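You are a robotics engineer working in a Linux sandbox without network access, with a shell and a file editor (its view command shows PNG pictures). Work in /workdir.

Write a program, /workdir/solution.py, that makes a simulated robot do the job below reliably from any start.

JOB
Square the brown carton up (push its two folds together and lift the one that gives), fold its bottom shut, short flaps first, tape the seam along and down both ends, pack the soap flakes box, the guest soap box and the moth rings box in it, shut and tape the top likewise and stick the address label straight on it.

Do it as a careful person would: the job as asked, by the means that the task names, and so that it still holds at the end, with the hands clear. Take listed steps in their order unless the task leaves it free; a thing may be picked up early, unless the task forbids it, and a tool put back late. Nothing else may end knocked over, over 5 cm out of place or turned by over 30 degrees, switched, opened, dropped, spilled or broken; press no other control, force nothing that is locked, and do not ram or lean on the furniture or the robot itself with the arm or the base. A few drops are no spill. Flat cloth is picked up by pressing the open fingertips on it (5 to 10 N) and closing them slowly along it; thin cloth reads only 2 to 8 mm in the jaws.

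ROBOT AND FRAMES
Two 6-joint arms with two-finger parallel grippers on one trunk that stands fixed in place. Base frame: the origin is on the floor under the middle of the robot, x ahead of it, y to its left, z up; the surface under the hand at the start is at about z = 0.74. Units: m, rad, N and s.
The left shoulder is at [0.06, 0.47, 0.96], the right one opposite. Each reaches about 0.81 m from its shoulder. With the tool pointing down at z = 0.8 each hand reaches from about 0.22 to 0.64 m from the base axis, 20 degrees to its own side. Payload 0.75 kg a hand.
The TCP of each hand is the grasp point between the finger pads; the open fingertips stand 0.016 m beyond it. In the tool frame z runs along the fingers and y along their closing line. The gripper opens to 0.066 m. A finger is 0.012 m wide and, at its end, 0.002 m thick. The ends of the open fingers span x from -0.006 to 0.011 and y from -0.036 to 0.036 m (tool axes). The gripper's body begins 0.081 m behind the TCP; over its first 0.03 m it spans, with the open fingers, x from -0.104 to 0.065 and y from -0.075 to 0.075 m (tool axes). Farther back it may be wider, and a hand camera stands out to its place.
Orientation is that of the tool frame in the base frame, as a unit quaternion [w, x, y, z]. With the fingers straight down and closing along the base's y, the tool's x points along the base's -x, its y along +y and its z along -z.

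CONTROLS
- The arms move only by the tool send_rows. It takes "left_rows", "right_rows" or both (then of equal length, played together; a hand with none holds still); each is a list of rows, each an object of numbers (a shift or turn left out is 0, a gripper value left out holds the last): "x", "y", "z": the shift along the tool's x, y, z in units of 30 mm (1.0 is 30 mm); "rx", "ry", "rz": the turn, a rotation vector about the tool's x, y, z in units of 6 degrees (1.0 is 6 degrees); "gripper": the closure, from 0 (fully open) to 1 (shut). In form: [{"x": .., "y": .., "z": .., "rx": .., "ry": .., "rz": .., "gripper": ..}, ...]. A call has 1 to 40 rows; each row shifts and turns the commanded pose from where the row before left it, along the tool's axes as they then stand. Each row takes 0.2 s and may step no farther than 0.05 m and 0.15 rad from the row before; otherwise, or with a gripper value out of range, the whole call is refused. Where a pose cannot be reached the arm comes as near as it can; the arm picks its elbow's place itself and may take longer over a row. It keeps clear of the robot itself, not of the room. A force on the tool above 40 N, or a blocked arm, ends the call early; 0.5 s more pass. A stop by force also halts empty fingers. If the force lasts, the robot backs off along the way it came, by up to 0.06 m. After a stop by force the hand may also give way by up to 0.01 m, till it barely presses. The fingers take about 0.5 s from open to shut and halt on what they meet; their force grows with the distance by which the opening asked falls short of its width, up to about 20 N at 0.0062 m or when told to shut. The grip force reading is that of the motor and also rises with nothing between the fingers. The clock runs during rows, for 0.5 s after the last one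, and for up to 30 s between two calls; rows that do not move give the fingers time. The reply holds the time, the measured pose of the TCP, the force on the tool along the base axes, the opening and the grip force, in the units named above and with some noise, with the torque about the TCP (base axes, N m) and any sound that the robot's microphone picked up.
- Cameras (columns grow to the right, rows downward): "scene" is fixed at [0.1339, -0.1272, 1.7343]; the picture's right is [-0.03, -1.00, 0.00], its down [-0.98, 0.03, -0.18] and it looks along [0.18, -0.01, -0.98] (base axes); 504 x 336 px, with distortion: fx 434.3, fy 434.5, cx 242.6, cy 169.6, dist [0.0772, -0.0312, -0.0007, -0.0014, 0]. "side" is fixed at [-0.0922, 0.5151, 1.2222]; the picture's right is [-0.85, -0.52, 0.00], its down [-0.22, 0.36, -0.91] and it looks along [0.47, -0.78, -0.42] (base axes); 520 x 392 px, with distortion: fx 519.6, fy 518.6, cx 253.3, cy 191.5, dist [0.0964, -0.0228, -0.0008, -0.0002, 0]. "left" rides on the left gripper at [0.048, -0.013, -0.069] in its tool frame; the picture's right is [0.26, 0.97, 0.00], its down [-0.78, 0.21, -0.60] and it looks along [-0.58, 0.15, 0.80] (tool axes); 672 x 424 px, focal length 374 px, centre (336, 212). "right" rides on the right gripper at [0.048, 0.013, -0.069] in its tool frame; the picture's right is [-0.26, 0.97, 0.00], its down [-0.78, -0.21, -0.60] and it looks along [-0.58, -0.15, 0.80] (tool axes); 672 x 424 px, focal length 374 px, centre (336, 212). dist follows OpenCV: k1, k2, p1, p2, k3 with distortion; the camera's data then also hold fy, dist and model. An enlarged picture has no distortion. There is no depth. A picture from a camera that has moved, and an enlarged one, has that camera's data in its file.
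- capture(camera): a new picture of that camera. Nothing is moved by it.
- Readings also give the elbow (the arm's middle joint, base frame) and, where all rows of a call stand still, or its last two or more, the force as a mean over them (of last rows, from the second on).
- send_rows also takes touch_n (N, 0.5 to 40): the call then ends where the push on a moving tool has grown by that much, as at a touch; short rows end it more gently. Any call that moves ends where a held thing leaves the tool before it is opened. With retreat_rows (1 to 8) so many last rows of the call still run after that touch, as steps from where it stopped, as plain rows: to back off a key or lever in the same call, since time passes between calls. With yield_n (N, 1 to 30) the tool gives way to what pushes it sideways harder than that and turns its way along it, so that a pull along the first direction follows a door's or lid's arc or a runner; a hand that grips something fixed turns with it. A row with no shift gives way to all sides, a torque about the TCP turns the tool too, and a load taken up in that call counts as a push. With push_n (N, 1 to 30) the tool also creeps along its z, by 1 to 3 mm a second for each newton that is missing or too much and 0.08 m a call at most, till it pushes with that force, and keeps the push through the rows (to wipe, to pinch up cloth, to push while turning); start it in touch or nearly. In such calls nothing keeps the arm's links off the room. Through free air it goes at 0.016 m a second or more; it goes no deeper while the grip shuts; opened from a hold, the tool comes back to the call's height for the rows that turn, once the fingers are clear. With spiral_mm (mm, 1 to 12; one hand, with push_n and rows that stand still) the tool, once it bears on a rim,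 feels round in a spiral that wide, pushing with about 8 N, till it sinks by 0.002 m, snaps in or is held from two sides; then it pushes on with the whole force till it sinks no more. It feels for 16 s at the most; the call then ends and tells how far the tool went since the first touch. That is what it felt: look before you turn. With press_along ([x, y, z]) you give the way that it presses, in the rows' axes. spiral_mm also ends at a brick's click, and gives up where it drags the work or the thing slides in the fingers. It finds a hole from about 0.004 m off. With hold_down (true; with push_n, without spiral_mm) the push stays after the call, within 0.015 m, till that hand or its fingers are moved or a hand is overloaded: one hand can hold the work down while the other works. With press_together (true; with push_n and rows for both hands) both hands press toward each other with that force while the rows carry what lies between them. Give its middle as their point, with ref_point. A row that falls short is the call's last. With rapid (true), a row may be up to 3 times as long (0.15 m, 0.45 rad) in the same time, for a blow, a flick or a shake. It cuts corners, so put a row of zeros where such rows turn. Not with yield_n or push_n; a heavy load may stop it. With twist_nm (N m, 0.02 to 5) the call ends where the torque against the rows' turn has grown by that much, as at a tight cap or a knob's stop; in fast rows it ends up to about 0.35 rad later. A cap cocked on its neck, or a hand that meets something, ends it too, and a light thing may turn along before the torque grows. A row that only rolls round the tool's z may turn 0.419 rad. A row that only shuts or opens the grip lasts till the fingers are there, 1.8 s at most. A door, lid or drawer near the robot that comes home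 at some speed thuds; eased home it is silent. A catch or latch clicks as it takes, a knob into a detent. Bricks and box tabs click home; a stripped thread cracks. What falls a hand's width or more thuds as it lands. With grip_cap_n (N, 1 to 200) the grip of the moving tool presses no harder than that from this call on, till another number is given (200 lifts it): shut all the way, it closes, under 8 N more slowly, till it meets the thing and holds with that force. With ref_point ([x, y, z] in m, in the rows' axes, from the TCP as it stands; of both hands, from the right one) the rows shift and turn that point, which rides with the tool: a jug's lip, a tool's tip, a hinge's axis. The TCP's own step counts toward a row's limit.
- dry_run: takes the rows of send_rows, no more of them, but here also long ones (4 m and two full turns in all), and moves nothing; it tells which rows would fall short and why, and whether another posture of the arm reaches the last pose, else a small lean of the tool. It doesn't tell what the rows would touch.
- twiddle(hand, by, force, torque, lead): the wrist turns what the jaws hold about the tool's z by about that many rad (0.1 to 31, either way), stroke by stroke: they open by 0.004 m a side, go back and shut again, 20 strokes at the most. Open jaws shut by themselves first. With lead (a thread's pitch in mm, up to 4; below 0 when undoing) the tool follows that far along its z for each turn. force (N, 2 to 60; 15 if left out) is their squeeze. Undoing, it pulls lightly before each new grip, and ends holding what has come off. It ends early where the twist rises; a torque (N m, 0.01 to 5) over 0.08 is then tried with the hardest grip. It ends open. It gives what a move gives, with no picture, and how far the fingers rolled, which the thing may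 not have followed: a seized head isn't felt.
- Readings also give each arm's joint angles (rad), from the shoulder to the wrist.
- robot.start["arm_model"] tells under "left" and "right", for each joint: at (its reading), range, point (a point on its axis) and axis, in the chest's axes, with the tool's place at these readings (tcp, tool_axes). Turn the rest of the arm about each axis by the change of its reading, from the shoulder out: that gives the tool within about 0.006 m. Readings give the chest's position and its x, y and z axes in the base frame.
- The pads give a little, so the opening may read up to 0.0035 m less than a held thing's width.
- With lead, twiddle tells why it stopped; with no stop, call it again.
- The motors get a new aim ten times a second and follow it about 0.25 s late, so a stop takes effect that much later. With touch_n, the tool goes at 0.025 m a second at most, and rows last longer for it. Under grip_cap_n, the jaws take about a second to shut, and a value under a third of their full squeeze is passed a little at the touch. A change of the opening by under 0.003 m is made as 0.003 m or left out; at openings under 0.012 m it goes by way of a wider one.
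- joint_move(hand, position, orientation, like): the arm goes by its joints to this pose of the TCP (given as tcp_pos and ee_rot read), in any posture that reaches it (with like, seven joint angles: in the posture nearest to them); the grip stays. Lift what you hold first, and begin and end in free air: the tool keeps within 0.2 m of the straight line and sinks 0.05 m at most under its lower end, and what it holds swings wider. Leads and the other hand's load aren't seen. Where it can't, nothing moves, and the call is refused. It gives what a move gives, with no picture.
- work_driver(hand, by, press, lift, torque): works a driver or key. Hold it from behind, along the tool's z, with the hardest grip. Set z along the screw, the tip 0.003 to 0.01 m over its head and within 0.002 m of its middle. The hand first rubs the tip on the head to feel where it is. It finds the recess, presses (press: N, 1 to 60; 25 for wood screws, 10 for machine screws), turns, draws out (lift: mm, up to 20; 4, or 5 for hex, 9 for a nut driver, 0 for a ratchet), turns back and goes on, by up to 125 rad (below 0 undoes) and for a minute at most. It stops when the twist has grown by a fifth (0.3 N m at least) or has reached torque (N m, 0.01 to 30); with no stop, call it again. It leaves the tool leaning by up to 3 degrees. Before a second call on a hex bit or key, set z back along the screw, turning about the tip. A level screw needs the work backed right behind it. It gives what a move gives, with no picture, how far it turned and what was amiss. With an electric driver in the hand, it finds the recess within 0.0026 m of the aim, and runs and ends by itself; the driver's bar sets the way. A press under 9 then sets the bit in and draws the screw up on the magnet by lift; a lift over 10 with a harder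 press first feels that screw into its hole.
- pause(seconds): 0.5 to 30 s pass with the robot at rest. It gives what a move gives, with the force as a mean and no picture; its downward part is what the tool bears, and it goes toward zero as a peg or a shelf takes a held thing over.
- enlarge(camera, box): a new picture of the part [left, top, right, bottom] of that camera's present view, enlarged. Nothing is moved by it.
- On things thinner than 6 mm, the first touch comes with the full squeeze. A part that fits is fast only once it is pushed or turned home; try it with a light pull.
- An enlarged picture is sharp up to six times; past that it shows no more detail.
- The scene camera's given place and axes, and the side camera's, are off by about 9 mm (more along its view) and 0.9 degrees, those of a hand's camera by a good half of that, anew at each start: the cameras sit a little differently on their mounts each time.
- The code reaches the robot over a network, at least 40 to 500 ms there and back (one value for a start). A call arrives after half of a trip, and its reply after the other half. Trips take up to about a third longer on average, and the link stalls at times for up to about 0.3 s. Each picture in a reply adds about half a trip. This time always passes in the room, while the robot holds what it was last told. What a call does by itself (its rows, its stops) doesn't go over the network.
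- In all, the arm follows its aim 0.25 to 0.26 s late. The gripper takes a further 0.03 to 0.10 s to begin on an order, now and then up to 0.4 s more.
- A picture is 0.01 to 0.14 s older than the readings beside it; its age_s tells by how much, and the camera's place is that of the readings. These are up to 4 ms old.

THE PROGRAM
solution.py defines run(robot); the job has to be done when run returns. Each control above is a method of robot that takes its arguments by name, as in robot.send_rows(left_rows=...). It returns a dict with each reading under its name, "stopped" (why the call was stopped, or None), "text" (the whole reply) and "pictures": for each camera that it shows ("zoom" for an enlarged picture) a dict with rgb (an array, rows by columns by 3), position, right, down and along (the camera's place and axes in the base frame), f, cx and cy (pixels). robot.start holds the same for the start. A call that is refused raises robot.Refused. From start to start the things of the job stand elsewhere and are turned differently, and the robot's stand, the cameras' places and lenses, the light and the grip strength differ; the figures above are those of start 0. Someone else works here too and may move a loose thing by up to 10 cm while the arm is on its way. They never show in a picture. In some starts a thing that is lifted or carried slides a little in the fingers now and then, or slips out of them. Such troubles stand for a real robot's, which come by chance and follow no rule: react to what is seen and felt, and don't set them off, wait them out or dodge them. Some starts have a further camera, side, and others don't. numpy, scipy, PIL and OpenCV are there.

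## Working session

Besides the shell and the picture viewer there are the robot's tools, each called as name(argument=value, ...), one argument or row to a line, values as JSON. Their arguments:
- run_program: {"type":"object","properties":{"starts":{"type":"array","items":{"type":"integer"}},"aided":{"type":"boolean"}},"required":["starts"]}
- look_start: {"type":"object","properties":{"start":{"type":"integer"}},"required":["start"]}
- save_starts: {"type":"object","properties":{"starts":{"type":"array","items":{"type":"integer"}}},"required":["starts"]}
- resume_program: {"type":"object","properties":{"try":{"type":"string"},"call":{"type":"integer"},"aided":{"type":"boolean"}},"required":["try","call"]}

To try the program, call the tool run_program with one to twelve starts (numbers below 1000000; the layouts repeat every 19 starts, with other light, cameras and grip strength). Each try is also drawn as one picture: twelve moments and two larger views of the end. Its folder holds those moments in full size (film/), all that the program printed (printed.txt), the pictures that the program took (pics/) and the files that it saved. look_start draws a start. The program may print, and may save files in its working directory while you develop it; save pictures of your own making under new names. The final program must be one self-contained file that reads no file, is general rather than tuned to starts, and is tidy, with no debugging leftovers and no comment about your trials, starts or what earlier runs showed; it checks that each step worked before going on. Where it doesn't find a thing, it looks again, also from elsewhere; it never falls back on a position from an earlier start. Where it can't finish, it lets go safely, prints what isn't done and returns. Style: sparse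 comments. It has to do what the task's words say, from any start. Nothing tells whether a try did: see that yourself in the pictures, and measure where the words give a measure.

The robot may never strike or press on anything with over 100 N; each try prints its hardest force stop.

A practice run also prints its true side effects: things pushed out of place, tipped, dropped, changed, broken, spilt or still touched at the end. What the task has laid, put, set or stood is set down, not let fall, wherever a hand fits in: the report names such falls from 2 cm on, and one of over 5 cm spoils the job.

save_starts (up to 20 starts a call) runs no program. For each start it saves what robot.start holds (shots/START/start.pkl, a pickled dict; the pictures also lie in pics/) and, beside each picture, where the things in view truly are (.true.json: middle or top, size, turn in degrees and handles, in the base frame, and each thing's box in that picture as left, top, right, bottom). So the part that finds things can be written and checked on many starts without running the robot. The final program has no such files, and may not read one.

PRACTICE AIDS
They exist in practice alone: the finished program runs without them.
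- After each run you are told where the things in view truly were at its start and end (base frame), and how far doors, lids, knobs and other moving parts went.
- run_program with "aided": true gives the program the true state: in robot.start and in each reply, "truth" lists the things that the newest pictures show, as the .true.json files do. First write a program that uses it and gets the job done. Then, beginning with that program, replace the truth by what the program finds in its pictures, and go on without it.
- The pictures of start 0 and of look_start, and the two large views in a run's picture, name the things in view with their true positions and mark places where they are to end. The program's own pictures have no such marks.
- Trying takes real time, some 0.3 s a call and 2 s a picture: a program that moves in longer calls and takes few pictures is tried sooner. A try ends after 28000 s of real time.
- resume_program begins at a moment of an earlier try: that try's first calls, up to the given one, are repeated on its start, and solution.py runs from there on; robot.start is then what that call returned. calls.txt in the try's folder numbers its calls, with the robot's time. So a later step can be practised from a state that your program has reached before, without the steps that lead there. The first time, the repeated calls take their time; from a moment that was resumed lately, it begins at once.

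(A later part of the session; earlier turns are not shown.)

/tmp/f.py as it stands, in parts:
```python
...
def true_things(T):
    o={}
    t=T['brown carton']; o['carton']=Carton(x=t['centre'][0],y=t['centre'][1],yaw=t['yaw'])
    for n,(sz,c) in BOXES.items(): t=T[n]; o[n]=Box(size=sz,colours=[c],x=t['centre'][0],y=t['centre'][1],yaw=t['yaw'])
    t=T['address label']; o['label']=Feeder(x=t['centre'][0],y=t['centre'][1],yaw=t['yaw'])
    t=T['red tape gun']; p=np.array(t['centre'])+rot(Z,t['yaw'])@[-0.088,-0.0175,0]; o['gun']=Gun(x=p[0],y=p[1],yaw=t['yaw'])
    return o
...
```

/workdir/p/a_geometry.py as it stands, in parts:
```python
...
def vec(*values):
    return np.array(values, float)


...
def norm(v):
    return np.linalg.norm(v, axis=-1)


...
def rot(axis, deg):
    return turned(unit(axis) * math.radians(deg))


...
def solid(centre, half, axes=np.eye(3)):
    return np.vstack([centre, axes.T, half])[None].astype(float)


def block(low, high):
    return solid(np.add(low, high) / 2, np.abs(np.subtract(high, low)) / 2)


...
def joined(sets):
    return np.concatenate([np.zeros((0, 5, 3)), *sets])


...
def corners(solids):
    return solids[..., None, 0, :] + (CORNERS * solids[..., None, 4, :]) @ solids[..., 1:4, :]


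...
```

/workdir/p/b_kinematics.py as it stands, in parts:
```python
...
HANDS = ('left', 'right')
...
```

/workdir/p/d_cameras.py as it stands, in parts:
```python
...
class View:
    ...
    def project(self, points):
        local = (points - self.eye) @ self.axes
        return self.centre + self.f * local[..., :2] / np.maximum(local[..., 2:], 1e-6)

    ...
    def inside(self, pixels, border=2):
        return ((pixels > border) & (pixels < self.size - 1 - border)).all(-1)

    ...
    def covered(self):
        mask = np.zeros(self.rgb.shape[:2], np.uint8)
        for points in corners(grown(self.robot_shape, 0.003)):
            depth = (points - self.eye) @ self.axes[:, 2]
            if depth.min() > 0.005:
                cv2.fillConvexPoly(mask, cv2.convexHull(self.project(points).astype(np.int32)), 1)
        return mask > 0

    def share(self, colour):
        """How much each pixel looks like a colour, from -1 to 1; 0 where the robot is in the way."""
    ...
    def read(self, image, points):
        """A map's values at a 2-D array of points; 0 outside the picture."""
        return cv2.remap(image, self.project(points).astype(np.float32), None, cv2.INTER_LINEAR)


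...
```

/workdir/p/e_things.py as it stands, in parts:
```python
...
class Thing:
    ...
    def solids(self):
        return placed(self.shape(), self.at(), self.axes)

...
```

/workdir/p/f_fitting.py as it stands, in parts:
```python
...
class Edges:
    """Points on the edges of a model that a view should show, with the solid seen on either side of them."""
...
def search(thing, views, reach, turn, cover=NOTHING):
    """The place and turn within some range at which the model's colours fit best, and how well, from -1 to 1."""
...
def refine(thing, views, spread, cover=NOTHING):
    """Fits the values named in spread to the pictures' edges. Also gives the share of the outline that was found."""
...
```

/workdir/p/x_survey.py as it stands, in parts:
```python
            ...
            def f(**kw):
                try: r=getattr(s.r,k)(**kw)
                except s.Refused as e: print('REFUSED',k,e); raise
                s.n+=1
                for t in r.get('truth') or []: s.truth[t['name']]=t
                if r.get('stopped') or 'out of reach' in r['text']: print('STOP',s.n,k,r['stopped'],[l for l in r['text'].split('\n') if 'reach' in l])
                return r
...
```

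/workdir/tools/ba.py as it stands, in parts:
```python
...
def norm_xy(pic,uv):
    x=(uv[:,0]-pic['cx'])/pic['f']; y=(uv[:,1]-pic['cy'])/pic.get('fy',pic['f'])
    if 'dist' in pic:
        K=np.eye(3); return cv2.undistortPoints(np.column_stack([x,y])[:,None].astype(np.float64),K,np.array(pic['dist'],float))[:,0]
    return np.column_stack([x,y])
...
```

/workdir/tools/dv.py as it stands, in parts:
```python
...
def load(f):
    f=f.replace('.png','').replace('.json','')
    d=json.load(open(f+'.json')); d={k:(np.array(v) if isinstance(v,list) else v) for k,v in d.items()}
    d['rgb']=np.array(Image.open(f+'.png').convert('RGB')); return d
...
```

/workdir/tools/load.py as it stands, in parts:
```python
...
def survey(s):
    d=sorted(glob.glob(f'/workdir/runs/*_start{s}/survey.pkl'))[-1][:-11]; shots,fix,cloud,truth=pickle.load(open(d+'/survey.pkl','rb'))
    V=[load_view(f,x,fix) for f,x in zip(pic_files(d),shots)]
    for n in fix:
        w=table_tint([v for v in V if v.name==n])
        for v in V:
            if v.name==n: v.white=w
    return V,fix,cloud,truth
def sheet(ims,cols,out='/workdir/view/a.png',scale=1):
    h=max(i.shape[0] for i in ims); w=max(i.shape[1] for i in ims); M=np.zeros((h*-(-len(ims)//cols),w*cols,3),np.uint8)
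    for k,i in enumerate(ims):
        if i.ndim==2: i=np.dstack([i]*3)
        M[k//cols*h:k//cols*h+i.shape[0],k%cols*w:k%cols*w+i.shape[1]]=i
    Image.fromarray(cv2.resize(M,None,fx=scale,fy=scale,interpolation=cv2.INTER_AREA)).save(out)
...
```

```bash
cd /workdir
cat > /tmp/g.py <<'E'
exec(open('/tmp/f.py').read().split("if __name__")[0])
ims=[]
for s in(6,10,7):
    V,fix,cloud,T=survey(s); O=true_things(T); H=[v for v in V if v.name in HANDS]
    g=refine(search(O['gun'],V[-4:],0.03,10)[0],V[-4:],dict(x=.01,y=.01,yaw=4))[0]
    for t,k in((g,3),(refine(search(O['label'],V[-4:],0.03,10)[0],H,dict(x=.01,y=.01,yaw=4))[0],1)):
        C=corners(t.solids()).reshape(-1,3); vs=sorted(V[:-4],key=lambda v:-v.inside(v.project(C)).mean()*v.f/norm(v.eye-C.mean(0))*(v.name!='scene')*(1-v.covered.mean()))[:k]
        for v in vs:
            uv=v.project(C); c=(uv.max(0)+uv.min(0))/2; r=np.ptp(uv,axis=0).max()/2+8; M=np.array([[220/r,0,220-c[0]*220/r],[0,220/r,220-c[1]*220/r]])
            im=cv2.warpAffine(v.rgb,M,(440,440),flags=cv2.INTER_CUBIC); im=np.clip(im*1.3,0,255).astype(np.uint8); e=Edges(t,v,0.005)
            for p in v.project(e.points)@M[:,:2].T+M[:,2]: cv2.circle(im,tuple(int(round(a)) for a in p),0,(0,255,0),-1)
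            ims.append(im)
sheet(ims,4)
E
python /tmp/g.py 2>&1 | tail -3
```

```text
(no output)
```

View /workdir/view/a.png

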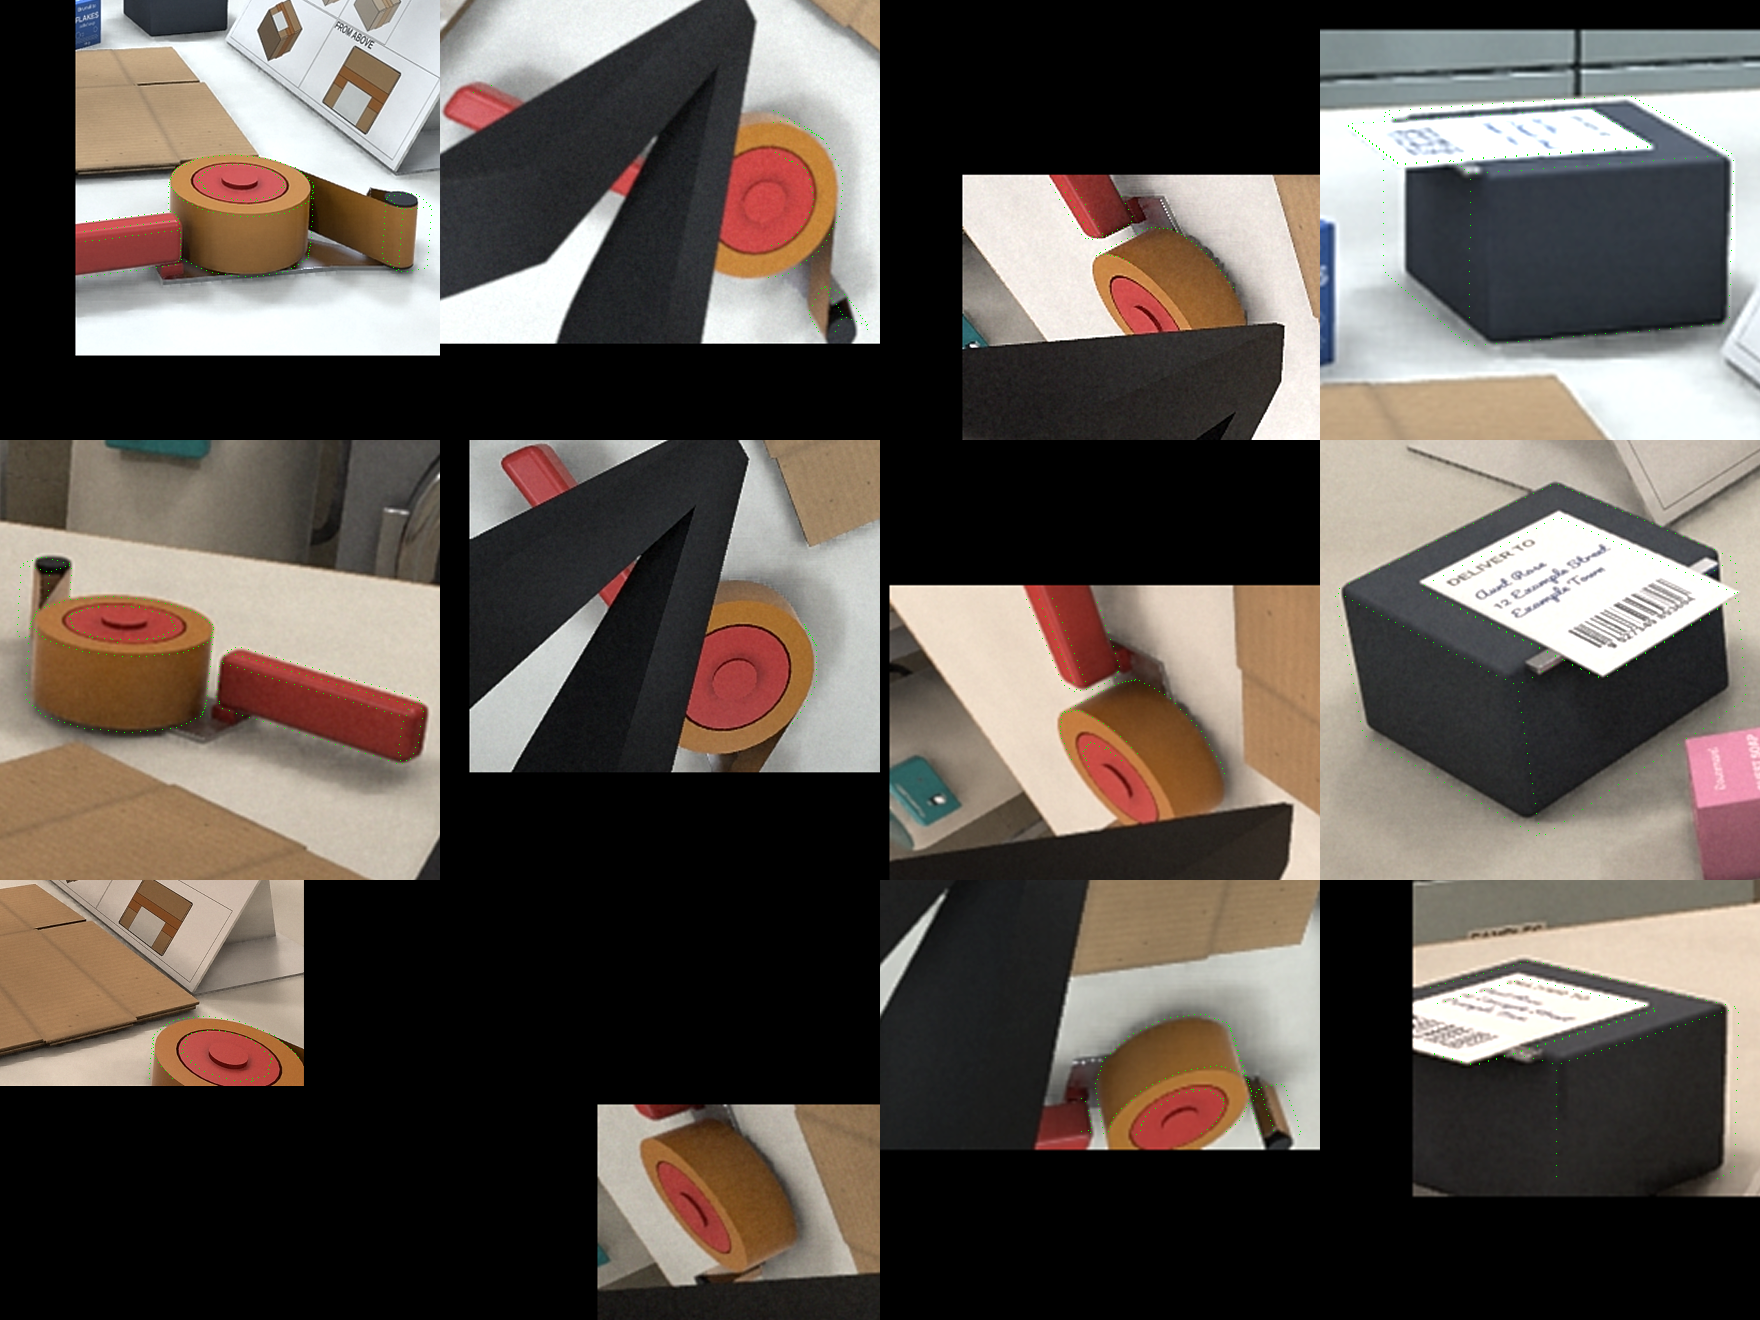

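```bash
cd /workdir && cat > /tmp/g2.py <<'E'
exec(open('/tmp/f.py').read().split("if __name__")[0])
class G2(Gun):
    hx=-.0035;hl=.0615;hy=0.;hw=.011;hh=.018;hz=0.;rx=.12;ry=.027;rr=.0545;rh=.024;rz=0.;dr=.037;ox=.225;oy=-.035;oh=.025
    colours=[RED]+[ORANGE]*6+[RED]*4+[DARK]*2
    def shape(s):
        def disc(centre, radius, half, n): return [solid(centre, (radius, radius * math.tan(math.pi / 2 / n), half), rot(Z, 180 * k / n)) for k in range(n)]
        return joined([solid(vec(s.hx,s.hy,s.hz),(s.hl,s.hw,s.hh)),*disc(vec(s.rx,s.ry,s.rz),s.rr,s.rh,6),*disc(vec(s.rx,s.ry,s.rz),s.dr,s.rh+.001,4),*disc(vec(s.ox,s.oy,0),.011,s.oh,2)])
class F2(Feeder):
    a=-.025;b=.085;w=.06;lw=.038;ll=.057
    def shape(s): return joined([solid(0*Z,(s.lw,s.ll,.0002)),block((-s.w,s.a,-.0005),(s.w,s.b,-.075))])
for s in map(int,sys.argv[1:]):
    V,fix,cloud,T=survey(s); O=true_things(T); H=[v for v in V if v.name in HANDS]; P=[];Q=[]
    for n,t in O.items():
        if n=='gun': continue
        g,sc=search(t,V[-4:],0.03,10); g,q=refine(g,H,dict(x=0.01,y=0.01,z=0.006,yaw=4)); P.append(t.at()); Q.append(g.at())
        if n=='carton':
            for l in((0.24,0.1,0),(0.24,-0.1,0)): P.append(t.at(*l)); Q.append(g.at(*l))
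        if n=='label': f=refine(F2(**vars(g)),H,dict(x=.002,y=.002,yaw=1,a=.005,b=.005,w=.003,lw=.002,ll=.002))[0]; print(' feeder',{k:round(1000*getattr(f,k),1) for k in 'a b w lw ll'.split()})
    P,Q=np.array(P),np.array(Q); R=Rotation.align_vectors(Q-Q.mean(0),P-P.mean(0))[0]; t=O['gun']; p=R.apply(t.at()-P.mean(0))+Q.mean(0)
    g=G2(x=p[0],y=p[1],z=p[2]-0.002,yaw=t.yaw+np.degrees(R.as_rotvec()[2])); K='hx hl hy hw hh hz rx ry rr rh rz dr ox oy oh'.split()
    for i in range(2): g,q=refine(g,H+V[-4:],{k:.004 for k in K})
    print(s,round(q,2),' '.join(f'{k} {1000*getattr(g,k):.1f}' for k in K))
E
export OMP_NUM_THREADS=1; (python /tmp/g2.py 6 10 7 > /tmp/o1 2>&1 & python /tmp/g2.py 9 2 3 > /tmp/o2 2>&1; wait); cat /tmp/o1 /tmp/o2 | sed 's/np.float64//g' | tail -20; python -c "
import pickle;T=pickle.load(open('runs/072_start6/survey.pkl','rb'))[3];print(T['red tape gun'],list(T))"
```

```text
 feeder {'a': (-23.6), 'b': (82.8), 'w': (59.0), 'lw': (38.2), 'll': (57.5)}
6 0.65 hx -1.5 hl 64.8 hy 0.7 hw 9.5 hh 14.4 hz -0.4 rx 122.5 ry 27.5 rr 51.9 rh 24.1 rz 0.8 dr 35.2 ox 225.9 oy -35.5 oh 26.1
 feeder {'a': (-23.0), 'b': (82.4), 'w': (58.9), 'lw': (38.4), 'll': (58.0)}
10 0.72 hx -0.3 hl 64.5 hy -1.6 hw 9.6 hh 14.3 hz -2.0 rx 123.6 ry 26.3 rr 52.0 rh 24.0 rz 0.2 dr 34.8 ox 225.3 oy -36.0 oh 26.7
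 feeder {'a': (-23.5), 'b': (82.8), 'w': (58.7), 'lw': (38.6), 'll': (58.2)}
7 0.66 hx 0.8 hl 64.2 hy 2.3 hw 9.3 hh 14.7 hz -0.3 rx 125.5 ry 27.9 rr 52.2 rh 24.0 rz -2.2 dr 36.6 ox 226.0 oy -32.2 oh 26.1
 feeder {'a': (-23.7), 'b': (83.4), 'w': (59.0), 'lw': (38.4), 'll': (58.0)}
9 0.61 hx 2.8 hl 64.2 hy -5.5 hw 10.0 hh 13.7 hz -4.9 rx 127.2 ry 25.1 rr 52.8 rh 23.4 rz -0.6 dr 36.2 ox 232.3 oy -35.4 oh 24.2
 feeder {'a': (-23.4), 'b': (82.5), 'w': (59.1), 'lw': (38.4), 'll': (57.9)}
2 0.68 hx 2.9 hl 64.0 hy 1.0 hw 9.4 hh 14.3 hz -2.1 rx 126.1 ry 30.2 rr 52.0 rh 23.7 rz -0.1 dr 35.5 ox 228.6 oy -31.2 oh 25.2
 feeder {'a': (-24.5), 'b': (82.8), 'w': (59.1), 'lw': (38.8), 'll': (58.3)}
3 0.71 hx -0.1 hl 62.6 hy 0.2 hw 10.4 hh 13.2 hz 1.6 rx 124.0 ry 26.1 rr 52.1 rh 23.8 rz 1.6 dr 35.3 ox 225.2 oy -37.0 oh 27.4
{'name': 'red tape gun', 'centre': [0.376, -0.464, 0.769], 'size': [0.307, 0.125, 0.058], 'yaw': 2.0, 'tilt': 0, 'foot_top_z': [0.74, 0.798], 'handles': [[0.284, -0.485, 0.769]]} ['brown carton', 'soap flakes box', 'brown carton inside', 'guest soap box', 'moth rings box', 'address label', 'brown carton left wall', 'brown carton left bottom flap', 'brown carton front bottom flap', 'brown carton back wall', 'brown carton left top flap', 'brown carton back bottom flap', 'brown carton front top flap', 'brown carton right wall', 'brown carton back top flap', 'brown carton right bottom flap', 'red tape gun', 'brown carton right top flap', 'carton leaflet', 'label feeder']
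```

```bash
cd /workdir && cat > /tmp/lf.py <<'E'
exec(open('/workdir/tools/load.py').read())
for s in range(12):
    V,fix,cloud,T=survey(s); t=T['carton leaflet']; L=(cloud-t['centre'])@rot(Z,t['yaw']); m=(abs(L[:,0])<0.22)&(abs(L[:,1])<0.11)&(cloud[:,2]>0.76); L=L[m]; z=cloud[m,2]-0.74
    k=np.polyfit(z,L[:,1],1); ok=abs(np.polyval(k,z)-L[:,1])<0.006; k=np.polyfit(z[ok],L[ok,1],1)
    g=np.stack(np.meshgrid(np.arange(0.1,0.65,0.005),np.arange(-0.6,0.75,0.005),[0.74],indexing='ij'),-1)[:,:,0]
    TOP=(0.001,0.001,(0,1),(-0.6,0.3)); M=np.array([v.read(cv2.blur(v.share(TOP),(7,7)),g) for v in V[:-4] if v.name!='side']); on=M.max(0)>0.5
    rows=on[:,30:190].mean(1); cols=on[36:100].mean(0)
    print(s,ok.sum(),'lean',round(np.degrees(np.arctan(k[0])),1),'foot',round(k[1],3),'span',L[ok,0].min().round(3),L[ok,0].max().round(3),'zmax',z.max().round(2),'near',g[np.nonzero(rows[:50]<0.25)[0].max(initial=0),0,0].round(3),'left',g[0,160+np.nonzero(np.r_[cols[160:],0]<0.3)[0].min()-1,1].round(3),rows[8:36:3].round(1))
E
python /tmp/lf.py 2>&1 | tail -12
```

```text
0 332 lean 29.6 foot -0.09 span -0.208 0.166 zmax 0.27 near 0.185 left 0.45 [0.  0.  0.  0.2 0.6 0.6 0.6 0.5 0.5 0.5]
1 216 lean 30.1 foot -0.102 span -0.207 0.167 zmax 0.26 near 0.235 left 0.5 [0.  0.  0.  0.2 0.2 0.3 0.2 0.9 0.8 0.7]
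2 230 lean 29.8 foot -0.102 span -0.207 0.163 zmax 0.26 near 0.19 left 0.555 [0.  0.  0.  0.  1.  0.9 0.9 0.9 0.8 0.7]
3 440 lean 30.2 foot -0.098 span -0.21 0.177 zmax 0.26 near 0.17 left 0.6 [0.  0.  0.  0.5 0.6 0.6 0.5 0.4 0.4 0.4]
4 371 lean 29.8 foot -0.097 span -0.206 0.162 zmax 0.26 near 0.195 left 0.505 [0.  0.  0.  0.1 0.9 1.  0.8 0.6 0.5 0.5]
5 321 lean 30.1 foot -0.107 span -0.2 0.175 zmax 0.26 near 0.17 left 0.56 [0.  0.  0.2 0.4 0.6 0.5 0.5 0.5 0.5 0.5]
6 340 lean 30.0 foot -0.102 span -0.202 0.166 zmax 0.26 near 0.19 left 0.545 [0.  0.  0.1 0.1 0.9 1.  0.9 0.7 0.5 0.6]
7 275 lean 29.8 foot -0.096 span -0.2 0.172 zmax 0.26 near 0.195 left 0.405 [0.  0.  0.  0.1 0.4 0.8 0.9 1.  1.  1. ]
8 342 lean 29.3 foot -0.091 span -0.212 0.18 zmax 0.27 near 0.2 left 0.46 [0.  0.  0.  0.1 0.  1.  1.  1.  0.9 0.6]
9 410 lean 29.8 foot -0.102 span -0.197 0.172 zmax 0.27 near 0.165 left 0.505 [0.  0.  0.6 0.9 0.9 0.7 0.5 0.5 0.6 0.6]
10 321 lean 30.1 foot -0.103 span -0.193 0.191 zmax 0.26 near 0.19 left 0.555 [0.  0.  0.  0.  0.9 0.9 0.9 0.8 0.8 0.7]
11 215 lean 30.0 foot -0.096 span -0.209 0.144 zmax 0.26 near 0.245 left 0.6 [0.  0.  0.  0.1 0.1 0.1 0.1 0.  1.  1. ]
```

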